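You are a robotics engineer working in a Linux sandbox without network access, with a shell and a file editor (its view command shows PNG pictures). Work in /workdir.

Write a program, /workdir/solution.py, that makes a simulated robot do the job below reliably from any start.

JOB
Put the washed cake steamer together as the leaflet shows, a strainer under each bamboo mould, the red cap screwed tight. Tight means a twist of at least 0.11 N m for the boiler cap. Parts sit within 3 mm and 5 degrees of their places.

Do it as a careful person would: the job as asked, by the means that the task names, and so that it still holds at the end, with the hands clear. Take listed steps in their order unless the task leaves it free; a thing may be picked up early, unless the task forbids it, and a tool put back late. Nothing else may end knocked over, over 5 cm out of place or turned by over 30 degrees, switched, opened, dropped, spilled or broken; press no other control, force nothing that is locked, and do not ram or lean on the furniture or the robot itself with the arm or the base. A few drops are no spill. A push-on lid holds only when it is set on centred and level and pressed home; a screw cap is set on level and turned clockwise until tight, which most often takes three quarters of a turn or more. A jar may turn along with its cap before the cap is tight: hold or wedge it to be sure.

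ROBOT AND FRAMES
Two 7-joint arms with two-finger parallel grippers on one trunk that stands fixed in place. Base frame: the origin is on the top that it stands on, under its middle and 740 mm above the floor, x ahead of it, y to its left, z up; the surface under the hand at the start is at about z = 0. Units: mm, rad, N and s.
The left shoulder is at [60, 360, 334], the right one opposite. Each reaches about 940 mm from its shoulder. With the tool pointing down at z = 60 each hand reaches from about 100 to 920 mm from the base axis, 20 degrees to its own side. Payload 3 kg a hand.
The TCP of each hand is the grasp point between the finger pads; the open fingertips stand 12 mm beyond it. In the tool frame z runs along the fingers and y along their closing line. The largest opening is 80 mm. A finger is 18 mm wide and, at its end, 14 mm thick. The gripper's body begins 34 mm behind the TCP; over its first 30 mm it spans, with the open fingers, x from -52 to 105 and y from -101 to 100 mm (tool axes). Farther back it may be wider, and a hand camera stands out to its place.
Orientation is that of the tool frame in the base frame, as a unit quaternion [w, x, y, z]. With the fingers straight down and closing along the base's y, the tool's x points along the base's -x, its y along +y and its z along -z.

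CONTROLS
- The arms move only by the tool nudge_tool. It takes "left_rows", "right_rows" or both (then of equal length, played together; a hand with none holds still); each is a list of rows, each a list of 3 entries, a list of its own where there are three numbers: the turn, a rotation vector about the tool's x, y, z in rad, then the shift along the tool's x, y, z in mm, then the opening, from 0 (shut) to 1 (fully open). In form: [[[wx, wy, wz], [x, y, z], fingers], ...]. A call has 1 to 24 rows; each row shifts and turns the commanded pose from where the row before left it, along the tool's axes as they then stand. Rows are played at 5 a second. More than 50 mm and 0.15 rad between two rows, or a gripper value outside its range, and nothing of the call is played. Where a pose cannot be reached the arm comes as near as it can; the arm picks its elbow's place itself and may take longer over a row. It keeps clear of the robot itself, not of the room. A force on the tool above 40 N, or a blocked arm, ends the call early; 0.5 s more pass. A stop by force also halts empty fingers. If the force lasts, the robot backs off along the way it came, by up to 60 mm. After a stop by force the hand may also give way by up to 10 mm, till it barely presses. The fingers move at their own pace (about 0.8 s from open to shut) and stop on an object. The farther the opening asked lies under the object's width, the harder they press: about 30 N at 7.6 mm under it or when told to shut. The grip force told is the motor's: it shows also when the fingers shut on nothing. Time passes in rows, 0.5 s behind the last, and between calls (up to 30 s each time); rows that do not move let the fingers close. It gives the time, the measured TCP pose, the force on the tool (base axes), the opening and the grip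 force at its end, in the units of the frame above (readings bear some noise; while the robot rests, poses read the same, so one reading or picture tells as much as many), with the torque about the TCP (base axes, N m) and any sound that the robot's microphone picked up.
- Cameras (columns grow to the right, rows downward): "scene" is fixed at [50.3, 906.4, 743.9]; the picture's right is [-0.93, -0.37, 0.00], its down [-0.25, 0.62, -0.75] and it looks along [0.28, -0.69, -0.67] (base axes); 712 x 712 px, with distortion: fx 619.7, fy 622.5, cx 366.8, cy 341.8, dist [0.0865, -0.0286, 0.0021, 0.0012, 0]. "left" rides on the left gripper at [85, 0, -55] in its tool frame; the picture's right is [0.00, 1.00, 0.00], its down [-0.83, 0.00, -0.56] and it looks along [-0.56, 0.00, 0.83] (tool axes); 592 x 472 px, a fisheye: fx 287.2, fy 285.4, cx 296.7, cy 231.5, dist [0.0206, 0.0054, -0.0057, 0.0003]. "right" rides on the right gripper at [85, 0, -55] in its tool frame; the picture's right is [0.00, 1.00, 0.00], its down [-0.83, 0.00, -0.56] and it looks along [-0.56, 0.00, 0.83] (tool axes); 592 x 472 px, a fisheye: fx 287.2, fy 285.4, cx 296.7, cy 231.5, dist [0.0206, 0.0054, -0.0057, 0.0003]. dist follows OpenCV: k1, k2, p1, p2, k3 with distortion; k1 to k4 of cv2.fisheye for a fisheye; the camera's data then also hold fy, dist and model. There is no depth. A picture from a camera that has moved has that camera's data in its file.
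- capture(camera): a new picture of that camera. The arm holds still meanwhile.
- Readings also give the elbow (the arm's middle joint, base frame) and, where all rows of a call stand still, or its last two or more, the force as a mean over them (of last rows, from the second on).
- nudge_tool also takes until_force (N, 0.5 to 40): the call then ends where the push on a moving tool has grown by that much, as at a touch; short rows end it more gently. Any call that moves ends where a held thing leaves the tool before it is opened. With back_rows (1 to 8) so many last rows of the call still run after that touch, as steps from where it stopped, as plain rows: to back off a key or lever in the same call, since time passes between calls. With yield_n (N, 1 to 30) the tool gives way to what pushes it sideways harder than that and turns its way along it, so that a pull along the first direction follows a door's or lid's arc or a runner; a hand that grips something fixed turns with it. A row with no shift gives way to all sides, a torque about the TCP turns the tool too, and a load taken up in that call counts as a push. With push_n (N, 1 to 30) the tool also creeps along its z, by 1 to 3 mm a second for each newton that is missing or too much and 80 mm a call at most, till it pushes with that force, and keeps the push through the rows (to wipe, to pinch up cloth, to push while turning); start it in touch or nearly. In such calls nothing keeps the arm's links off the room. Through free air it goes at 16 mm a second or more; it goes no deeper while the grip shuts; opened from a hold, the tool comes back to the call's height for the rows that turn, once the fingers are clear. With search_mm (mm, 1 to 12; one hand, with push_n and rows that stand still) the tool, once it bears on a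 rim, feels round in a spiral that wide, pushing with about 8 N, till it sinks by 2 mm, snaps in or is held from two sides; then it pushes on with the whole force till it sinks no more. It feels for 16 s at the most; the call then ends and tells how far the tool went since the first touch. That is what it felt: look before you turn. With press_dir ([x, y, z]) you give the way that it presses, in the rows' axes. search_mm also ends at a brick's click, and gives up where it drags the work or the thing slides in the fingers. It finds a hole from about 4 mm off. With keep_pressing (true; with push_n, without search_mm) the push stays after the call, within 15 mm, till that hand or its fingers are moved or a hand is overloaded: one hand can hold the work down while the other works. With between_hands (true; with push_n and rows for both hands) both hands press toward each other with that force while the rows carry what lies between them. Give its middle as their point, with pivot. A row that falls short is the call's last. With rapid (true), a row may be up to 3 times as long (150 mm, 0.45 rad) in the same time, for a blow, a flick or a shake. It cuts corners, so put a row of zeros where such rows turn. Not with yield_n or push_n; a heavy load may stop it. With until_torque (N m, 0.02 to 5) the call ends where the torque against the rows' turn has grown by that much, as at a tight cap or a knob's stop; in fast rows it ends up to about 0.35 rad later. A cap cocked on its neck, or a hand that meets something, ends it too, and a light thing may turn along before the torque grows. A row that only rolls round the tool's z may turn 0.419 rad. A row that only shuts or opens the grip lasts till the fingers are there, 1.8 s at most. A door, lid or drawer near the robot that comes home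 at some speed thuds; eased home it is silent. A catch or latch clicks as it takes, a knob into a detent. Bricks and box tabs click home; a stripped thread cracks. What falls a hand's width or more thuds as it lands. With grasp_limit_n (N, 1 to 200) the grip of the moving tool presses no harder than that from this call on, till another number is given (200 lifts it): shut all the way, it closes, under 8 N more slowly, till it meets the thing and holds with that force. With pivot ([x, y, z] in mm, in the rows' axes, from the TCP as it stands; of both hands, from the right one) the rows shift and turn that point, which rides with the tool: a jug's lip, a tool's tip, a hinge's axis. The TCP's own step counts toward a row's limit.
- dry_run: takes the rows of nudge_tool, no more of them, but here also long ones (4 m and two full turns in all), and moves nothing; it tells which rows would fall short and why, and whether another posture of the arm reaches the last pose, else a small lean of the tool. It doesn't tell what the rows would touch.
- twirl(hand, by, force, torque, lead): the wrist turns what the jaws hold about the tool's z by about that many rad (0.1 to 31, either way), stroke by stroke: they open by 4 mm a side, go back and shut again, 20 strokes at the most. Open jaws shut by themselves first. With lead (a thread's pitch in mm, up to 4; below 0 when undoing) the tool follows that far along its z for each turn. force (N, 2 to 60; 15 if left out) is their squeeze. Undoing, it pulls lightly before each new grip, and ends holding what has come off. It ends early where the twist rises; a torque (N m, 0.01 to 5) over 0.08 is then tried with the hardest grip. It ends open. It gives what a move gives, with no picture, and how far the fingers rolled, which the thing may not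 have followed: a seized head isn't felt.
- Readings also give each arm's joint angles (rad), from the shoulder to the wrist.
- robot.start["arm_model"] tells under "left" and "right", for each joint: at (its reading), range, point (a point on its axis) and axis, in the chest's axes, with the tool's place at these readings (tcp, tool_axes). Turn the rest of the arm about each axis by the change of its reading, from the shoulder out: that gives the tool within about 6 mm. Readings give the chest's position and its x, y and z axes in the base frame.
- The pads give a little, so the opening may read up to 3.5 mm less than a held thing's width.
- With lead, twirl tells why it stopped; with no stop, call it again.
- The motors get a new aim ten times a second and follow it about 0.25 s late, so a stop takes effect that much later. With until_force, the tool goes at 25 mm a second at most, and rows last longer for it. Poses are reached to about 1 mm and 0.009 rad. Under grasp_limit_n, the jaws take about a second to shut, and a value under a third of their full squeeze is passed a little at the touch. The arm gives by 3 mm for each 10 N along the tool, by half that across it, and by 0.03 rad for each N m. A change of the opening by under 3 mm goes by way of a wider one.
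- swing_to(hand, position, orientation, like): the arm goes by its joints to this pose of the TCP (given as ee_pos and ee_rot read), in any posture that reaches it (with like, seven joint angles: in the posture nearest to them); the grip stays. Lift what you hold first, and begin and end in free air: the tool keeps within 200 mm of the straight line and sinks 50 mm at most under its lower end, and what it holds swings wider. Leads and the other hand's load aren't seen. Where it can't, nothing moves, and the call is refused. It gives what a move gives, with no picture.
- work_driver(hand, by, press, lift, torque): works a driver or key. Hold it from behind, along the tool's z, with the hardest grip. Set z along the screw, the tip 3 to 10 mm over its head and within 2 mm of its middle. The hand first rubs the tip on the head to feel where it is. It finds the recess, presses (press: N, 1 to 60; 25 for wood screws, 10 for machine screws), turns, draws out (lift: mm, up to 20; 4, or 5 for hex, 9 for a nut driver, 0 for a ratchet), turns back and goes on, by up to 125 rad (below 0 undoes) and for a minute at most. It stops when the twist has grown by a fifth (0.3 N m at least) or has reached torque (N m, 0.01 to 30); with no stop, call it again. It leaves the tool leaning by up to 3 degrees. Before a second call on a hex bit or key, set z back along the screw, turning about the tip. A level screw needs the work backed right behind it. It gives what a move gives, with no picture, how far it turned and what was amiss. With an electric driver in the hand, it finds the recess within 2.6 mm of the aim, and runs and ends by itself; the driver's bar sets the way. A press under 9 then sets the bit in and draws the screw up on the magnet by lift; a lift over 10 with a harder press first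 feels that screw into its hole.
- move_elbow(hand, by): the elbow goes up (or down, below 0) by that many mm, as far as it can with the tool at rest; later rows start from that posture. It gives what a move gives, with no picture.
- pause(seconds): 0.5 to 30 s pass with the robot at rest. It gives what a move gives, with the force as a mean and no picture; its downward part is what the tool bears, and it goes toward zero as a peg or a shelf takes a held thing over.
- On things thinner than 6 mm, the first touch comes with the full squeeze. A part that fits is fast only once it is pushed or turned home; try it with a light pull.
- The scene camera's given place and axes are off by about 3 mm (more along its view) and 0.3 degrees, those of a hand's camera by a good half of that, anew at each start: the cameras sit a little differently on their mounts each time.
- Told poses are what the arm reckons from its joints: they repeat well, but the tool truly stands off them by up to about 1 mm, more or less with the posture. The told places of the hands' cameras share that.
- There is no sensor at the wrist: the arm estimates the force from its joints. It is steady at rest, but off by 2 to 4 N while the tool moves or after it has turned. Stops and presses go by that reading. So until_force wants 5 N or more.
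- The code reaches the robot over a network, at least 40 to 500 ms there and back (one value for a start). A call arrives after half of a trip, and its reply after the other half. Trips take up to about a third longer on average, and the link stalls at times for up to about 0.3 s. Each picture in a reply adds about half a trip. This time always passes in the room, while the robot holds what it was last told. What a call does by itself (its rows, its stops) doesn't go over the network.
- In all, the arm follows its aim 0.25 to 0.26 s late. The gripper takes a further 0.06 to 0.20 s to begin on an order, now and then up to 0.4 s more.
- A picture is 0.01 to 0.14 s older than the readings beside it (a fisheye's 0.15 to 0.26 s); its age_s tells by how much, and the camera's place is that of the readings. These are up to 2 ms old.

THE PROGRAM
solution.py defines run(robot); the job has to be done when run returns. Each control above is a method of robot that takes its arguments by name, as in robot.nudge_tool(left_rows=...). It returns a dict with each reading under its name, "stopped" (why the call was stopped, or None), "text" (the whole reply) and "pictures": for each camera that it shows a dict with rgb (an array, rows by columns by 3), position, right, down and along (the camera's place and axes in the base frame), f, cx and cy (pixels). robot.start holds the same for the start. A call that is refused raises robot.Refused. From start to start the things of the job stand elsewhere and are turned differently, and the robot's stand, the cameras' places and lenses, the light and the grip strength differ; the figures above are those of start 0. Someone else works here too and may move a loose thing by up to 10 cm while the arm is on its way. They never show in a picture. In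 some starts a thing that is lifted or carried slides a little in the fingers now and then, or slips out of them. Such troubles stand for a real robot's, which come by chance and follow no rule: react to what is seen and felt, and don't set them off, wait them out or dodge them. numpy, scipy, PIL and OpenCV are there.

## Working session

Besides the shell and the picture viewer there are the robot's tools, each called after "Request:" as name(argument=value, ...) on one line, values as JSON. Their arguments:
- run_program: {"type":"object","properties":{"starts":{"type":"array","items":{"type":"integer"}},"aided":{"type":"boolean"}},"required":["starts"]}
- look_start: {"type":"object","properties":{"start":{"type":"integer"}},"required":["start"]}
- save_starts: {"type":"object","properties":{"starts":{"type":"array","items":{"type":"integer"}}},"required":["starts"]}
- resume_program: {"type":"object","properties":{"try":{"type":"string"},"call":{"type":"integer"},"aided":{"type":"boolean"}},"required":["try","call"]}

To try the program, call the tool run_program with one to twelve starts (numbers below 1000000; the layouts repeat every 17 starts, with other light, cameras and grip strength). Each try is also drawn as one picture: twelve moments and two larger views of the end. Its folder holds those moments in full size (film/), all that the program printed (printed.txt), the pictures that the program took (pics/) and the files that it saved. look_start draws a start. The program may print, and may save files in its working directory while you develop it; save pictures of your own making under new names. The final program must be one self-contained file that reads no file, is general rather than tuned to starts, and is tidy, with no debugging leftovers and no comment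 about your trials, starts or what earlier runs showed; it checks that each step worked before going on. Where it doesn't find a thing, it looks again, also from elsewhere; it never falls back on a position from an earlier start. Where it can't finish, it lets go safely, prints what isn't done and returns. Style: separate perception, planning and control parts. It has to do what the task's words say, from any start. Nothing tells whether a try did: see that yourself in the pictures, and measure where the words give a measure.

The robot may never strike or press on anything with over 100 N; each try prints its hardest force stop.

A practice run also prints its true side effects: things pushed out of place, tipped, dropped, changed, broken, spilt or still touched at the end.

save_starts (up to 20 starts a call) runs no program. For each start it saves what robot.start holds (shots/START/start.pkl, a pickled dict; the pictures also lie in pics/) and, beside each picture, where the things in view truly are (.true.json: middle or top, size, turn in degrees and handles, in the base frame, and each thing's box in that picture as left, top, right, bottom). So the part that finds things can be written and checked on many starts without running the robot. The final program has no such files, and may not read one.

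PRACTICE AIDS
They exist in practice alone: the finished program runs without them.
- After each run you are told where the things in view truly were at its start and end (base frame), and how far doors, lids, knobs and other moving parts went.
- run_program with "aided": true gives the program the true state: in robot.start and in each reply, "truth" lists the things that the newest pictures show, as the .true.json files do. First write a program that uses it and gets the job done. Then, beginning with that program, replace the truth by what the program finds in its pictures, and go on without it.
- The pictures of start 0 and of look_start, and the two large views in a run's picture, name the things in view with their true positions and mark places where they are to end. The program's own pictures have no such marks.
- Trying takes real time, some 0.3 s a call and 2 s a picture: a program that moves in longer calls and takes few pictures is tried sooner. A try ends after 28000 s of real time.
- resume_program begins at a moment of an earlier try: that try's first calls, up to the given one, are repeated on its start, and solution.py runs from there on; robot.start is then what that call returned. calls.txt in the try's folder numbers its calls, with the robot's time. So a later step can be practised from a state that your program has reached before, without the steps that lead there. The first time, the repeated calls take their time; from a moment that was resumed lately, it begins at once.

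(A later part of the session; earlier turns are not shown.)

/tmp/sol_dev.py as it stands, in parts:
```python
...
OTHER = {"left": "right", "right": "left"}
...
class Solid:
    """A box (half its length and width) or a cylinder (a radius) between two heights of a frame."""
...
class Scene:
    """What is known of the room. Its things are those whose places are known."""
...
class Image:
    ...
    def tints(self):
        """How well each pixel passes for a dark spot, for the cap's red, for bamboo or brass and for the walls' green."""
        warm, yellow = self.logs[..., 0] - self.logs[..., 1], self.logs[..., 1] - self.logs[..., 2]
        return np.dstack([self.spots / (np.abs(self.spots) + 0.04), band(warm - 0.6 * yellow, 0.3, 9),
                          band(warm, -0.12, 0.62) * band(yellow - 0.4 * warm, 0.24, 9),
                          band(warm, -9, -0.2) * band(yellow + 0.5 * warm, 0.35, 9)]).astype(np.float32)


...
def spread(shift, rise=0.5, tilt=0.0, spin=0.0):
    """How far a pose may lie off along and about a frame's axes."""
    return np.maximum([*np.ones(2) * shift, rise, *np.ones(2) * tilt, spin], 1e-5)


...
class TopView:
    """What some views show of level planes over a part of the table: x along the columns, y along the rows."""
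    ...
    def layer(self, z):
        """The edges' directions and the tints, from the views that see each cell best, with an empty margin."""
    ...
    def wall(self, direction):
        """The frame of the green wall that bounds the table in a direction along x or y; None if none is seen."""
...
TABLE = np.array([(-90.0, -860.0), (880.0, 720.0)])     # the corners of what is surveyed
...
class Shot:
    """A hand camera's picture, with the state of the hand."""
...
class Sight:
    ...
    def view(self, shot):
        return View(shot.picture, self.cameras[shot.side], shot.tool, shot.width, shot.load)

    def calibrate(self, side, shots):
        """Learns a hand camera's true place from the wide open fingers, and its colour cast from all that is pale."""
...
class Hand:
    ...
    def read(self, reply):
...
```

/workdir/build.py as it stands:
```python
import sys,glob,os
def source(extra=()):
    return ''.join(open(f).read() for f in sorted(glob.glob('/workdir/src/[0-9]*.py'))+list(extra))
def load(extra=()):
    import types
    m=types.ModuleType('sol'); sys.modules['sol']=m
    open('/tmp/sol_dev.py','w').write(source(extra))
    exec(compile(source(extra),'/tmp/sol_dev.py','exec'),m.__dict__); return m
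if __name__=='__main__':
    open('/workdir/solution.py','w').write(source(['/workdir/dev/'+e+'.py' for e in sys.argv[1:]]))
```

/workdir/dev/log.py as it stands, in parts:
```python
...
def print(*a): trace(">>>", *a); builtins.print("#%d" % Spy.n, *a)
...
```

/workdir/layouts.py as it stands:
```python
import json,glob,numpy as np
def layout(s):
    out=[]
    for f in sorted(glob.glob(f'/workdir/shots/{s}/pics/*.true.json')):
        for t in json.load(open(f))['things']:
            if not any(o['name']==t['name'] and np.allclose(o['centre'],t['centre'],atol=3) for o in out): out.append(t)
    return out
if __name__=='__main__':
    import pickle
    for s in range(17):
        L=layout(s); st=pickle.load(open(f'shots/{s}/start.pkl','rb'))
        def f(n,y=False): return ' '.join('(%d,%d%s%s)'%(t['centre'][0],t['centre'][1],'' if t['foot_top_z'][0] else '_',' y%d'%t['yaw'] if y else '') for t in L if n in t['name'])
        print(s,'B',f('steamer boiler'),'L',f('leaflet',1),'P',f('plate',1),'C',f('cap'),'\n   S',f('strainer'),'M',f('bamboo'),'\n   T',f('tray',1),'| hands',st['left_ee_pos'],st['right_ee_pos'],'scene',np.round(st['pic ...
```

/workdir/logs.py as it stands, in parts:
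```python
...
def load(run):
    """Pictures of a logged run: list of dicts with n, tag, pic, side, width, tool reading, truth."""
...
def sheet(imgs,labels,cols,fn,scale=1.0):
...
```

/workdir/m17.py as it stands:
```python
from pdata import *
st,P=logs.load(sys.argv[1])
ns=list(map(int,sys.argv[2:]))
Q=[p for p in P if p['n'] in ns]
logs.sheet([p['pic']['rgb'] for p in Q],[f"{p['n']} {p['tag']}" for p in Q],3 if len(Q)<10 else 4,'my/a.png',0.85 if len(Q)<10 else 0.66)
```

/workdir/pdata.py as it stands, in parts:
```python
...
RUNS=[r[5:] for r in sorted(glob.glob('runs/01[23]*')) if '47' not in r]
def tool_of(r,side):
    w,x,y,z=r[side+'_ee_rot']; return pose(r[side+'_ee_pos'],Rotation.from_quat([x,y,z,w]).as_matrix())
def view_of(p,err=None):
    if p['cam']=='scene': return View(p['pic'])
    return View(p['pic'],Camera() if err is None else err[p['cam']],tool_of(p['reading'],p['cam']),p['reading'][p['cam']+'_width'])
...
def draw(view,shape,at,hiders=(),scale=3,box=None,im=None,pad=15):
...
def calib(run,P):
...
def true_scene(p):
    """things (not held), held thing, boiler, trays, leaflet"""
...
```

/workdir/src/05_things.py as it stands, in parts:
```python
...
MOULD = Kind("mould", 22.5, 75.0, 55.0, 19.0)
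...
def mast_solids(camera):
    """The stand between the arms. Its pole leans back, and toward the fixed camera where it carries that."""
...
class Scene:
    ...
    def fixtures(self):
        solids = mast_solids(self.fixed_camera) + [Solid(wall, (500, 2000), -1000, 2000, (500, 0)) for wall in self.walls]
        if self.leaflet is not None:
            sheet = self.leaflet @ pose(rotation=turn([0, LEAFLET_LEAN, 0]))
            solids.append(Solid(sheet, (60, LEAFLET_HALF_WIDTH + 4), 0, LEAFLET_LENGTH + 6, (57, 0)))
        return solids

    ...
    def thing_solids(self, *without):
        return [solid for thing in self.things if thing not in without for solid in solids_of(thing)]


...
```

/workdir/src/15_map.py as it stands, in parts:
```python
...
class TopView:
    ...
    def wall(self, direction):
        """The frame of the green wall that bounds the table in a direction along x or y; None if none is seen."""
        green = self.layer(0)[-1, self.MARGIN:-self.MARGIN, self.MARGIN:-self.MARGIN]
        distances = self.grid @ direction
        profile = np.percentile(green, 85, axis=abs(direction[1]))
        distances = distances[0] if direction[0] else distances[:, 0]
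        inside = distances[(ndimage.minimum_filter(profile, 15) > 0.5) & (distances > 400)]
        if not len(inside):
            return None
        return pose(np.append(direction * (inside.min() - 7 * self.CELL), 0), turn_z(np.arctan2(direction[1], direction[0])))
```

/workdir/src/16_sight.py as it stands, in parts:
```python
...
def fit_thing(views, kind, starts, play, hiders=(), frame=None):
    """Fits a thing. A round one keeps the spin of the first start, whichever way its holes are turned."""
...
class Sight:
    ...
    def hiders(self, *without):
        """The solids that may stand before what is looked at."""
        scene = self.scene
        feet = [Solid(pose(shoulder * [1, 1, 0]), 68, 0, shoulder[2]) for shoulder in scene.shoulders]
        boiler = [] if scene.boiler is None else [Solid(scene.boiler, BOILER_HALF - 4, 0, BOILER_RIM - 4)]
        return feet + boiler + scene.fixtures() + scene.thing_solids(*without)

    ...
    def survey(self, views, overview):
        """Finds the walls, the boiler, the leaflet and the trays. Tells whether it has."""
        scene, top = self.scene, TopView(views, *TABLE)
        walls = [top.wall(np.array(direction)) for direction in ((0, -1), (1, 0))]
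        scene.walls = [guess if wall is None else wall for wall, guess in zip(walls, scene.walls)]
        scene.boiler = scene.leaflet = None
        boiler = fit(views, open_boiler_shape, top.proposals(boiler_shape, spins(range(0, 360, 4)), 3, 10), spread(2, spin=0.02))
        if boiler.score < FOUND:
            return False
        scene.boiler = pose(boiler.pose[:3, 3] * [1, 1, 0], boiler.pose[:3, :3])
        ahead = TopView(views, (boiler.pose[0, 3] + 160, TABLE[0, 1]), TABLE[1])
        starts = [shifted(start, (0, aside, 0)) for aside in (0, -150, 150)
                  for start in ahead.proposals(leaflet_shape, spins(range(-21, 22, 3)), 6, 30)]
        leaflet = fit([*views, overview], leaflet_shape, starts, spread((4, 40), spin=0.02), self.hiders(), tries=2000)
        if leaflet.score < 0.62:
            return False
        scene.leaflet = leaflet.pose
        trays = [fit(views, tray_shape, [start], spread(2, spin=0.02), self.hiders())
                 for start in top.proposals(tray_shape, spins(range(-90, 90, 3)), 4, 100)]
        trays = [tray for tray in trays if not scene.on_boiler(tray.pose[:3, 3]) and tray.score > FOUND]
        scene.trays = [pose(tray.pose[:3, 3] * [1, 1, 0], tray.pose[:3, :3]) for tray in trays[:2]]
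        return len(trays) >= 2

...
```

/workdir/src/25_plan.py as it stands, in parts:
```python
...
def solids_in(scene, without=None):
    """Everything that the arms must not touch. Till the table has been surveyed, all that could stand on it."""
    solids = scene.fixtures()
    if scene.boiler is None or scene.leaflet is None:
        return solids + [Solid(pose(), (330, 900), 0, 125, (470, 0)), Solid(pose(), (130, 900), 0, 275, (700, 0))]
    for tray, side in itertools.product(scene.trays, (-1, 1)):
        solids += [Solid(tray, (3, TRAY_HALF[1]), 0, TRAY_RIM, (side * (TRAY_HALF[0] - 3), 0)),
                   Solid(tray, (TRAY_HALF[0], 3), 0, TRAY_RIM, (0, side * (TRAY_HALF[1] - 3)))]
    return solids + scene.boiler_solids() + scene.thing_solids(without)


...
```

View /workdir/runs/014_start51/film.png

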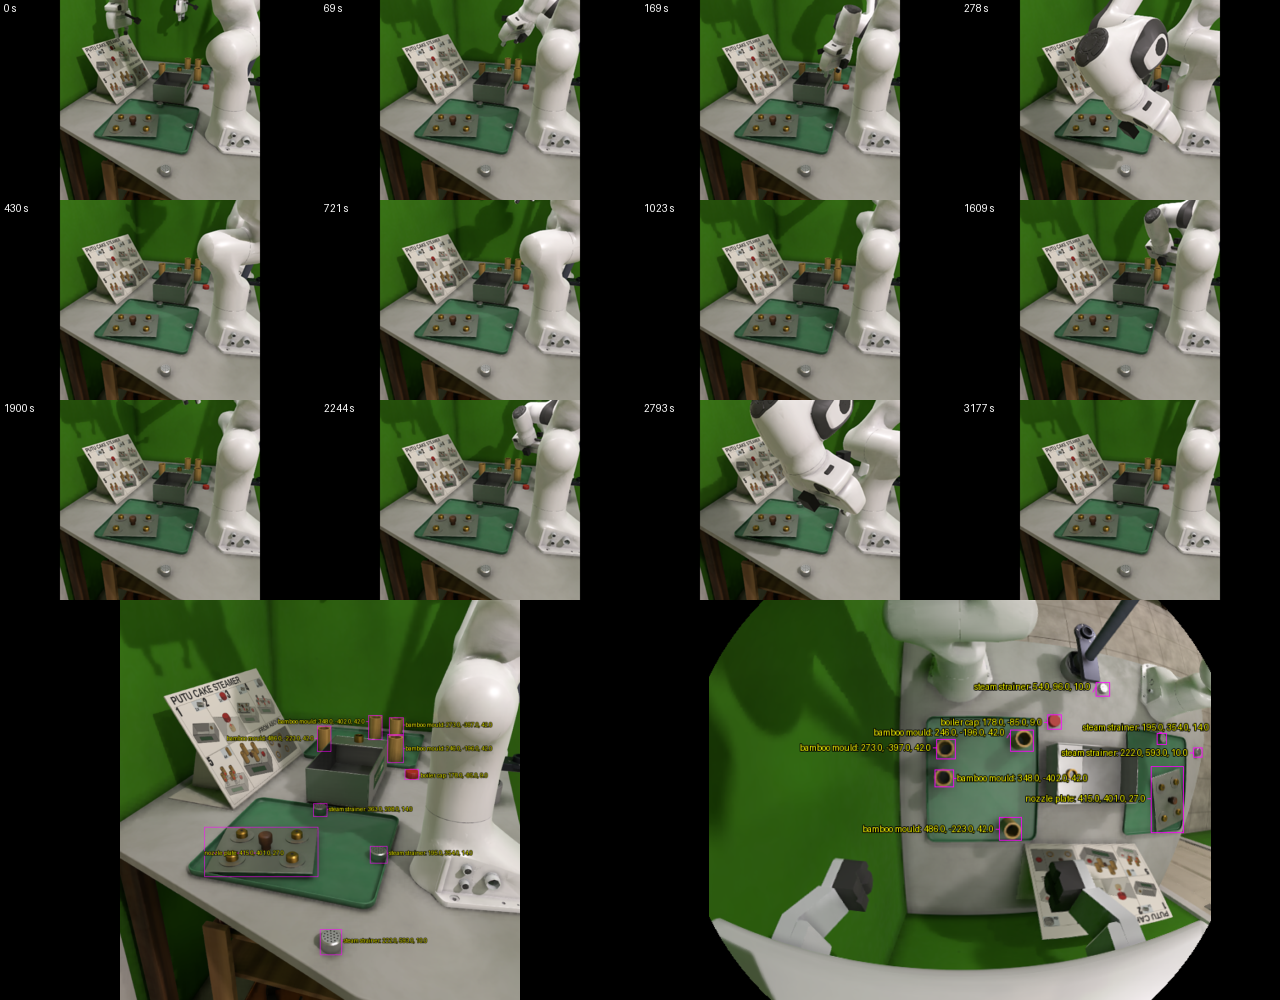

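```bash
cd /workdir && cat > m31.py <<'E'
from pdata import *
ims=[];labs=[]
for run in sys.argv[1:]:
    st,P=logs.load(run)
    shots=[Shot(p['cam'],p['pic'],tool_of(p['reading'],p['cam']),p['reading'][p['cam']+'_width'],[]) for p in P if p['cam']!='scene' and p['n']<=20][:7]
    sc=Scene(np.array(st['pictures']['scene']['position']),[np.array([60,360,334.]),np.array([60,-360,334.])]); si=Sight(sc)
    for side in OTHER: si.calibrate(side,[s for s in shots if s.side==side])
    views=[si.view(s) for s in shots]; top=TopView(views,*TABLE)
    print(run,[None if w is None else w[:2,3] for w in (top.wall(np.array(d)) for d in ((0,-1),(1,0)))], si.cameras)
    g=top.layer(0)[-1,150:-150,150:-150]
    ims.append(np.uint8(g*255)[::-1]); labs.append(run)
logs.sheet(ims,labs,4,'my/a.png',0.7)
logs.sheet([v.rgb.clip(0,255).astype(np.uint8) for v in views],range(7),4,'my/b.png',0.6)
E
export OMP_NUM_THREADS=1 OPENBLAS_NUM_THREADS=1; python3 m31.py 014_start51 014_start52 014_start53 014_start54; grep -n "layout\|^0\|  0:" layouts.py | head
```

```text
014_start51 [array([   0., -534.]), array([388.,   0.])] {'left': Camera(error=array([ 1.7 ,  1.4 , -0.58]), gain=array([0.97, 0.99, 1.05], dtype=float32)), 'right': Camera(error=array([0.31, 1.74, 1.72]), gain=array([0.97, 0.98, 1.06], dtype=float32))}
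014_start52 [array([   0., -534.]), array([388.,   0.])] {'left': Camera(error=array([ 3.06, -0.19,  0.61]), gain=array([0.99, 0.98, 1.03], dtype=float32)), 'right': Camera(error=array([-0.85, -1.21, -0.09]), gain=array([1.03, 0.97, 1.  ], dtype=float32))}
014_start53 [array([   0., -634.]), array([470.,   0.])] {'left': Camera(error=array([-0.76, -0.51,  0.69]), gain=array([0.95, 0.97, 1.09], dtype=float32)), 'right': Camera(error=array([-0.72, -1.08,  1.18]), gain=array([0.99, 0.97, 1.05], dtype=float32))}
014_start54 [array([   0., -534.]), array([388.,   0.])] {'left': Camera(error=array([ 0.34, -0.29,  1.4 ]), gain=array([1.03, 0.98, 1.  ], dtype=float32)), 'right': Camera(error=array([-1.6 , -0.74, -1.39]), gain=array([1.03, 0.97, 1.  ], dtype=float32))}
2:def layout(s):
11:        L=layout(s); st=pickle.load(open(f'shots/{s}/start.pkl','rb'))
```

View /workdir/my/a.png

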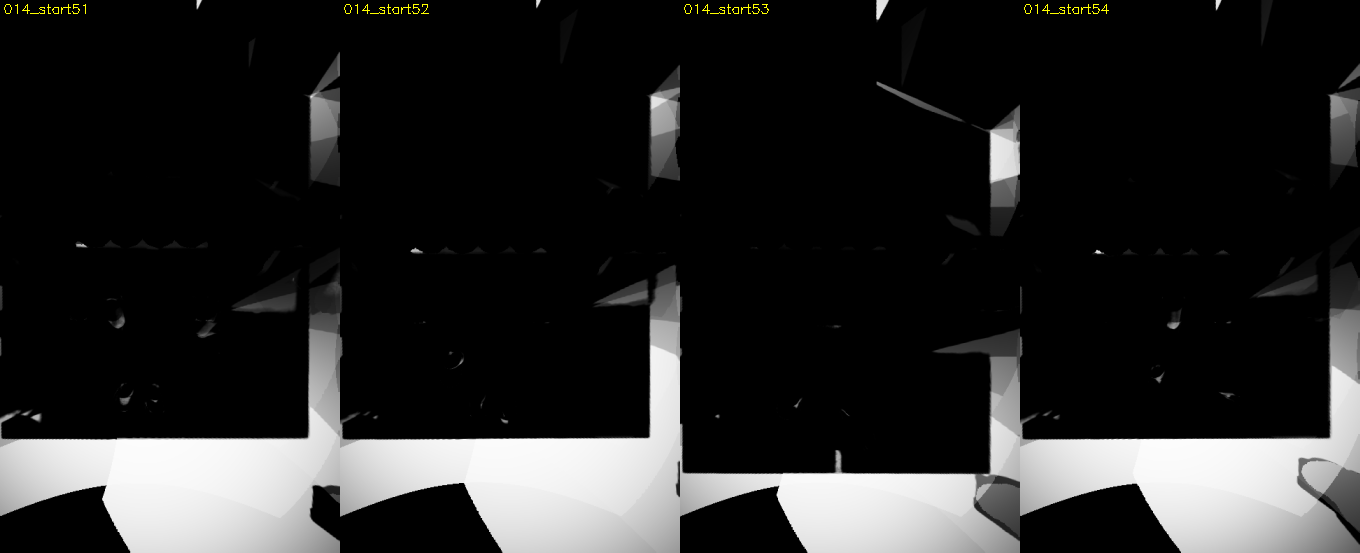

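View /workdir/my/b.png

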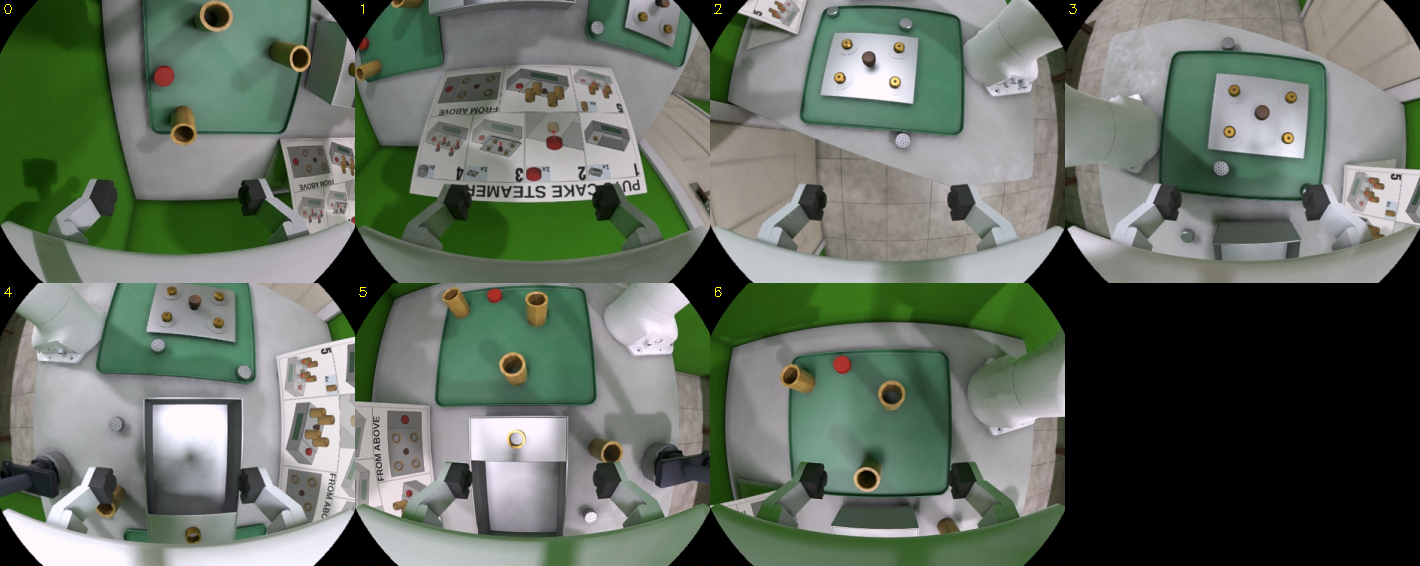

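```bash
cd /workdir && python3 - <<'E'
import re
def sub(f,a,b):
    s=open(f).read(); assert s.count(a)==1,(f,a,s.count(a)); open(f,'w').write(s.replace(a,b))
sub('src/15_map.py','''        """The frame of the green wall that bounds the table in a direction along x or y; None if none is seen."""
        green = self.layer(0)[-1, self.MARGIN:-self.MARGIN, self.MARGIN:-self.MARGIN]
        distances = self.grid @ direction
        profile = np.percentile(green, 85, axis=abs(direction[1]))
        distances = distances[0] if direction[0] else distances[:, 0]
        inside = distances[(ndimage.minimum_filter(profile, 15) > 0.5) & (distances > 400)]
''','''        """The frame of the green wall that crosses the map, facing against a direction along x or y; None if none is seen."""
        green, along_wall = self.layer(0)[-1, self.MARGIN:-self.MARGIN, self.MARGIN:-self.MARGIN], abs(direction[1])
        profile = np.percentile(green, 60, axis=along_wall)
        inside = (self.grid @ direction).mean(along_wall)[ndimage.minimum_filter(profile, 15) > 0.4]
''')
sub('src/16_sight.py','''        scene, top = self.scene, TopView(views, *TABLE)
        walls = [top.wall(np.array(direction)) for direction in ((0, -1), (1, 0))]
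        scene.walls = [guess if wall is None else wall for wall, guess in zip(walls, scene.walls)]
        scene.boiler = scene.leaflet = None
''','''        scene, top = self.scene, TopView(views, *TABLE)
        right = TopView(views, (150, TABLE[0, 1]), (600, -420)).wall(np.array([0, -1]))
        right = scene.walls[0] if right is None else right
        front = TopView(views, (620, right[1, 3] + 30), (TABLE[1, 0], right[1, 3] + 260)).wall(np.array([1, 0]))
        scene.walls = [right, scene.walls[1] if front is None else front]
        scene.boiler = scene.leaflet = None
''')
sub('src/16_sight.py','''        return feet + boiler + scene.fixtures() + scene.thing_solids(*without)''','''        return feet + boiler + scene.fixtures() + scene.thing_solids(*without)''')
sub('src/05_things.py','''        solids = mast_solids(self.fixed_camera) + [Solid(wall, (500, 2000), -1000, 2000, (500, 0)) for wall in self.walls]
''','''        solids = mast_solids(self.fixed_camera)
''')
sub('src/25_plan.py','''    solids = scene.fixtures()
''','''    solids = scene.fixtures() + [Solid(wall, (500, 2000), -1000, 2000, (500, 0)) for wall in scene.walls]
''')
E
cat > m32.py <<'E'
from pdata import *
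run='014_start53'; st,P=logs.load(run); err=calib(run,P); ims=[]
for p in P:
    if p['n'] in (233,236,260,262,264,329,360):
        v=view_of(p,err); sc,held=true_scene(p)
        if held is None: print('none',p['n']); continue
        m=fit_thing([v],MOULD,[held.pose],spread((1,1),0.3,0.008)); print(p['n'],m.edges,m.colours)
        ims.append(draw(v,mould_shape,m.pose,pad=25)); 
        t=v.tints[...,2]; v2=view_of(p,err); v2.rgb=np.dstack([t*255]*3); ims.append(draw(v2,mould_shape,m.pose,pad=25))
logs.sheet(ims,range(len(ims)),4,'my/a.png',1.1)
E
python3 m32.py
```

```text
233 0.7729107129027727 0.7486369241686428
236 0.8250705561355169 0.7131443653787886
260 0.8004922604437223 0.8039035173133016
262 0.8290047904787144 0.8157495173315207
264 0.7249787938114396 0.7722694245899366
329 0.7316891919550587 0.6873875754988856
```

View /workdir/my/a.png

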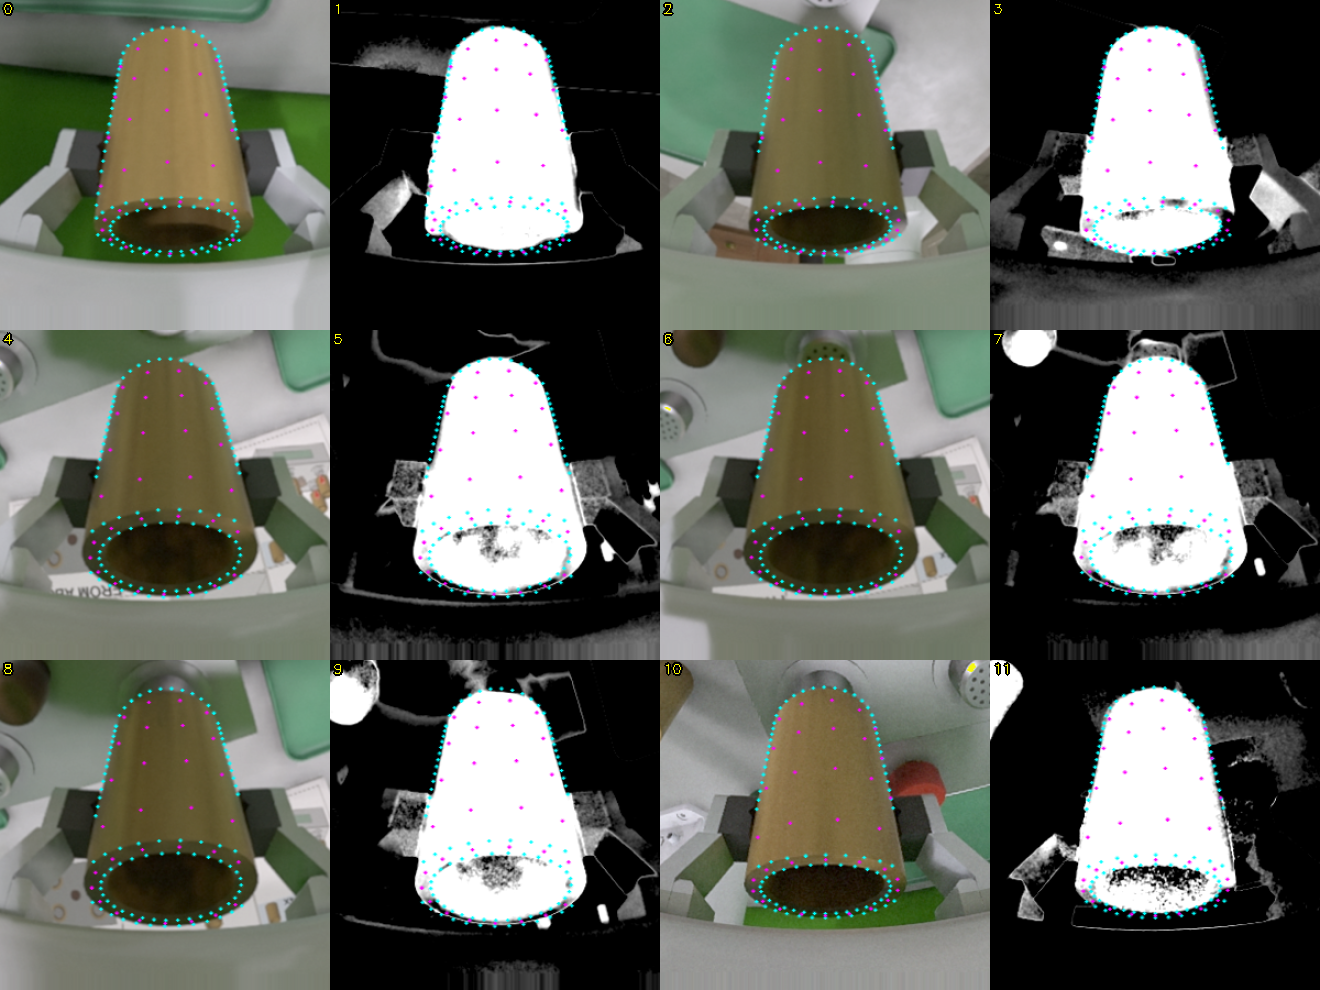

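```bash
cd /workdir && cat > m33.py <<'E'
from pdata import *
run='014_start53'; st,P=logs.load(run); err=calib(run,P); ims=[];labs=[]
for p in P:
    if p['n'] in (233,236,260,329,288,352):
        v=view_of(p,err); im=p['pic']['rgb'].copy(); m=v.open_pixels; im[(m>0)&(cv2.erode(m,np.ones((3,3)))==0)]=(255,0,0)
        ims.append(cv2.resize(im[270:472,180:420],None,fx=2,fy=2)); labs.append('%d pitch %.0f'%(p['n'],np.degrees(np.arcsin(v.tool[2,0]))))
logs.sheet(ims,labs,3,'my/a.png',1)
E
python3 m33.py
```

```text
(no output)
```

View /workdir/my/a.png

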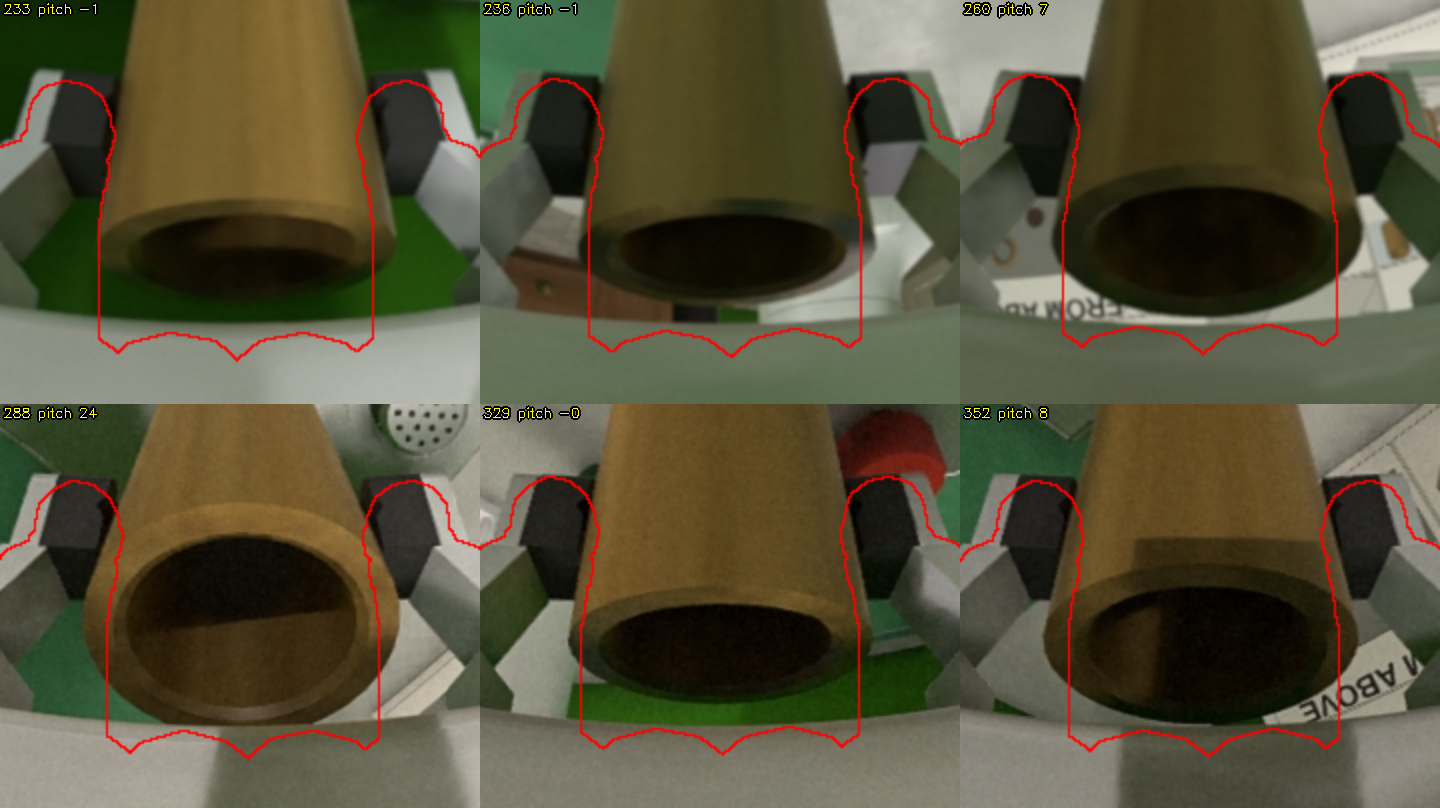

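```bash
cd /workdir && cat > m34.py <<'E'
from pdata import *
for run in RUNS:
    L=pickle.load(open(f'runs/{run}/log.pkl','rb')); out=[]
    for k,(n,name,kw,r,tag) in enumerate(L):
        if name=='nudge_tool' and (kw.get('until_force')==6 or 'search_mm' in kw):
            side='left' if 'left_rows' in kw else 'right'; w=r[side+'_width']
            if 34<w<38 or 26<w<29:
                nm='boiler cap' if w>30 else 'nozzle plate'
                t=[t for t in r.get('truth',[]) if t['name']==nm]
                nxt=[t for e in L[k+1:k+8] if e[1]=='capture' for t in e[3]['truth'] if t['name']==nm]
                out.append('%s%s z%.1f %s -> %s'%(nm[:1],'F' if 'search_mm' in kw else '',r[side+'_ee_pos'][2],t and (t[0]['foot_top_z'],t[0]['tilt']),nxt and (nxt[0]['foot_top_z'],nxt[0]['tilt'],nxt[0]['centre'])))
    print(run,*out,sep='\n   ')
E
python3 m34.py; grep -n "def fit_on" -A32 probes/src_v1/35_job.py | head -60
```

```text
012_start22
   b z129.1 ([113.0, 131.0], 0) -> ([113.0, 131.0], 0, [335.0, -76.0, 122.0])
   bF z125.4 ([109.0, 127.0], 0) -> ([109.0, 127.0], 0, [334.0, -75.0, 118.0])
   n z122.0 ([87.0, 131.0], 0) -> ([87.0, 131.0], 0, [334.0, 59.0, 109.0])
012_start26
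   b z124.7 ([109.0, 127.0], 0) -> ([109.0, 127.0], 0, [335.0, -175.0, 118.0])
   n z122.3 ([87.0, 132.0], 0) -> ([87.0, 132.0], 0, [334.0, -40.0, 109.0])
012_start33
   b z124.7 ([109.0, 127.0], 0) -> ([109.0, 127.0], 0, [335.0, -275.0, 118.0])
   n z122.3 ([87.0, 131.0], 0) -> ([87.0, 131.0], 0, [335.0, -140.0, 109.0])
013_start34
   b z125.1 ([109.0, 127.0], 0) -> ([109.0, 127.0], 0, [335.0, -75.0, 118.0])
   n z124.4 ([89.0, 134.0], 0) -> ([89.0, 134.0], 0, [335.0, 60.0, 112.0])
013_start35
   b z124.9 ([109.0, 127.0], 0) -> ([109.0, 127.0], 0, [335.0, -75.0, 118.0])
   n z122.1 ([87.0, 131.0], 0) -> ([87.0, 131.0], 0, [333.0, 60.0, 109.0])
013_start36
   b z124.5 ([109.0, 127.0], 0) -> ([109.0, 127.0], 0, [335.0, -175.0, 118.0])
   n z121.8 ([87.0, 131.0], 0) -> ([87.0, 131.0], 0, [334.0, -39.0, 109.0])
013_start37
   b z125.0 ([109.0, 127.0], 0) -> ([109.0, 127.0], 0, [335.0, -75.0, 118.0])
   n z129.6 ([87.0, 131.0], 0) -> ([87.0, 131.0], 0, [336.0, 61.0, 109.0])
013_start40
   b z125.1 ([109.0, 127.0], 0) -> ([109.0, 127.0], 0, [335.0, -75.0, 118.0])
   n z122.1 ([87.0, 131.0], 0) -> ([87.0, 131.0], 0, [333.0, 60.0, 109.0])
013_start41
   b z125.2 ([109.0, 127.0], 0) -> ([109.0, 127.0], 0, [335.0, -275.0, 118.0])
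   n z122.1 ([87.0, 131.0], 0) -> ([87.0, 131.0], 0, [335.0, -141.0, 109.0])
013_start42
   b z125.4 ([109.0, 127.0], 0) -> ([109.0, 127.0], 0, [335.0, -75.0, 118.0])
   n z121.1 ([87.0, 131.0], 0) -> ([87.0, 131.0], 0, [335.0, 60.0, 109.0])
013_start44
   b z125.6 ([109.0, 127.0], 0) -> ([109.0, 127.0], 0, [335.0, -75.0, 118.0])
   n z126.2 ([87.0, 131.0], 0) -> ([87.0, 131.0], 0, [333.0, 59.0, 109.0])
013_start45
   b z125.0 ([109.0, 127.0], 0) -> ([109.0, 127.0], 0, [335.0, -275.0, 118.0])
   n z121.8 ([87.0, 131.0], 0) -> ([87.0, 131.0], 0, [336.0, -141.0, 109.0])
013_start46
   b z129.6 ([109.0, 127.0], 0) -> ([109.0, 127.0], 0, [334.0, -275.0, 118.0])
   n z121.7 ([87.0, 131.0], 0) -> ([87.0, 131.0], 0, [335.0, -140.0, 109.0])
013_start48
   b z124.5 ([109.0, 127.0], 0) -> ([109.0, 127.0], 0, [335.0, -75.0, 118.0])
   n z122.0 ([87.0, 131.0], 0) -> ([87.0, 131.0], 0, [336.0, 59.0, 109.0])grep: probes/src_v1/35_job.py: No such file or directory
```

```bash
cd /workdir && cat > m35.py <<'E'
from pdata import *
for run in ['013_start34','014_start53']:
    L=pickle.load(open(f'runs/{run}/log.pkl','rb')); last=None
    for k,(n,name,kw,r,tag) in enumerate(L):
        t=[(t['name'][:9],t['centre'],t['foot_top_z'],t['tilt'],t['yaw']) for t in r.get('truth',[]) if t['name'] in('nozzle plate','steamer boiler')]
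        if t!=last and name=='capture' and n<135 and any(x[1][2]>60 for x in t): print(run,n,name,t); last=t
    print(L[0][3]['truth'][0])
E
python3 m35.py
```

```text
013_start34 67 capture [('nozzle pl', [414.0, 401.0, 132.0], [109.0, 155.0], 1, -165.0), ('steamer b', [334.0, 25.0, 57.0], [0.0, 113.0], 0, -91.0)]
013_start34 69 capture [('nozzle pl', [335.0, 60.0, 168.0], [145.0, 191.0], 1, 89.0), ('steamer b', [334.0, 25.0, 57.0], [0.0, 113.0], 0, -91.0)]
013_start34 72 capture [('nozzle pl', [334.0, 60.0, 129.0], [106.0, 152.0], 1, 89.0), ('steamer b', [334.0, 25.0, 57.0], [0.0, 113.0], 0, -91.0)]
013_start34 75 capture [('nozzle pl', [335.0, 60.0, 112.0], [89.0, 134.0], 0, 89.0), ('steamer b', [334.0, 25.0, 57.0], [0.0, 113.0], 0, -91.0)]
013_start34 79 capture [('nozzle pl', [335.0, 60.0, 109.0], [87.0, 131.0], 0, 89.0), ('steamer b', [334.0, 25.0, 57.0], [0.0, 113.0], 0, -91.0)]
013_start34 110 capture [('nozzle pl', [335.0, 60.0, 109.0], [87.0, 131.0], 0, 89.0)]
013_start34 131 capture [('nozzle pl', [335.0, 60.0, 109.0], [87.0, 131.0], 0, 89.0), ('steamer b', [334.0, 25.0, 57.0], [0.0, 113.0], 0, -91.0)]
{'name': 'nozzle plate', 'centre': [415.0, 401.0, 27.0], 'size': [200.0, 162.0, 44.0], 'yaw': -165.0, 'tilt': 1, 'foot_top_z': [4.0, 50.0]}
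014_start53 100 capture [('nozzle pl', [409.0, 250.0, 132.0], [110.0, 154.0], 0, 177.0), ('steamer b', [334.0, -75.0, 57.0], [0.0, 113.0], 0, -91.0)]
014_start53 102 capture [('nozzle pl', [335.0, -38.0, 169.0], [147.0, 192.0], 0, -91.0), ('steamer b', [334.0, -75.0, 57.0], [0.0, 113.0], 0, -91.0)]
014_start53 104 capture [('nozzle pl', [334.0, -38.0, 169.0], [147.0, 191.0], 0, -91.0), ('steamer b', [334.0, -75.0, 57.0], [0.0, 113.0], 0, -91.0)]
014_start53 106 capture [('nozzle pl', [334.0, -38.0, 129.0], [107.0, 151.0], 0, -91.0), ('steamer b', [334.0, -75.0, 57.0], [0.0, 113.0], 0, -91.0)]
014_start53 110 capture [('nozzle pl', [334.0, -38.0, 129.0], [104.0, 154.0], 2, -91.0), ('steamer b', [334.0, -75.0, 57.0], [0.0, 113.0], 0, -91.0)]
014_start53 114 capture [('nozzle pl', [334.0, -38.0, 129.0], [103.0, 154.0], 2, -91.0), ('steamer b', [334.0, -75.0, 57.0], [0.0, 113.0], 0, -91.0)]
014_start53 119 capture [('nozzle pl', [335.0, -40.0, 109.0], [87.0, 131.0], 0, -91.0), ('steamer b', [334.0, -75.0, 57.0], [0.0, 113.0], 0, -91.0)]
{'name': 'nozzle plate', 'centre': [409.0, 249.0, 26.0], 'size': [200.0, 162.0, 44.0], 'yaw': 177.0, 'tilt': 0, 'foot_top_z': [4.0, 48.0]}
```

```bash
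cd /workdir && python3 m17.py 014_start53 86 88 102 106 110 119 && python3 - <<'E'
import cv2
im=cv2.imread('/workdir/my/a.png'); print(im.shape)
E
```

```text
(802, 1509, 3)
```

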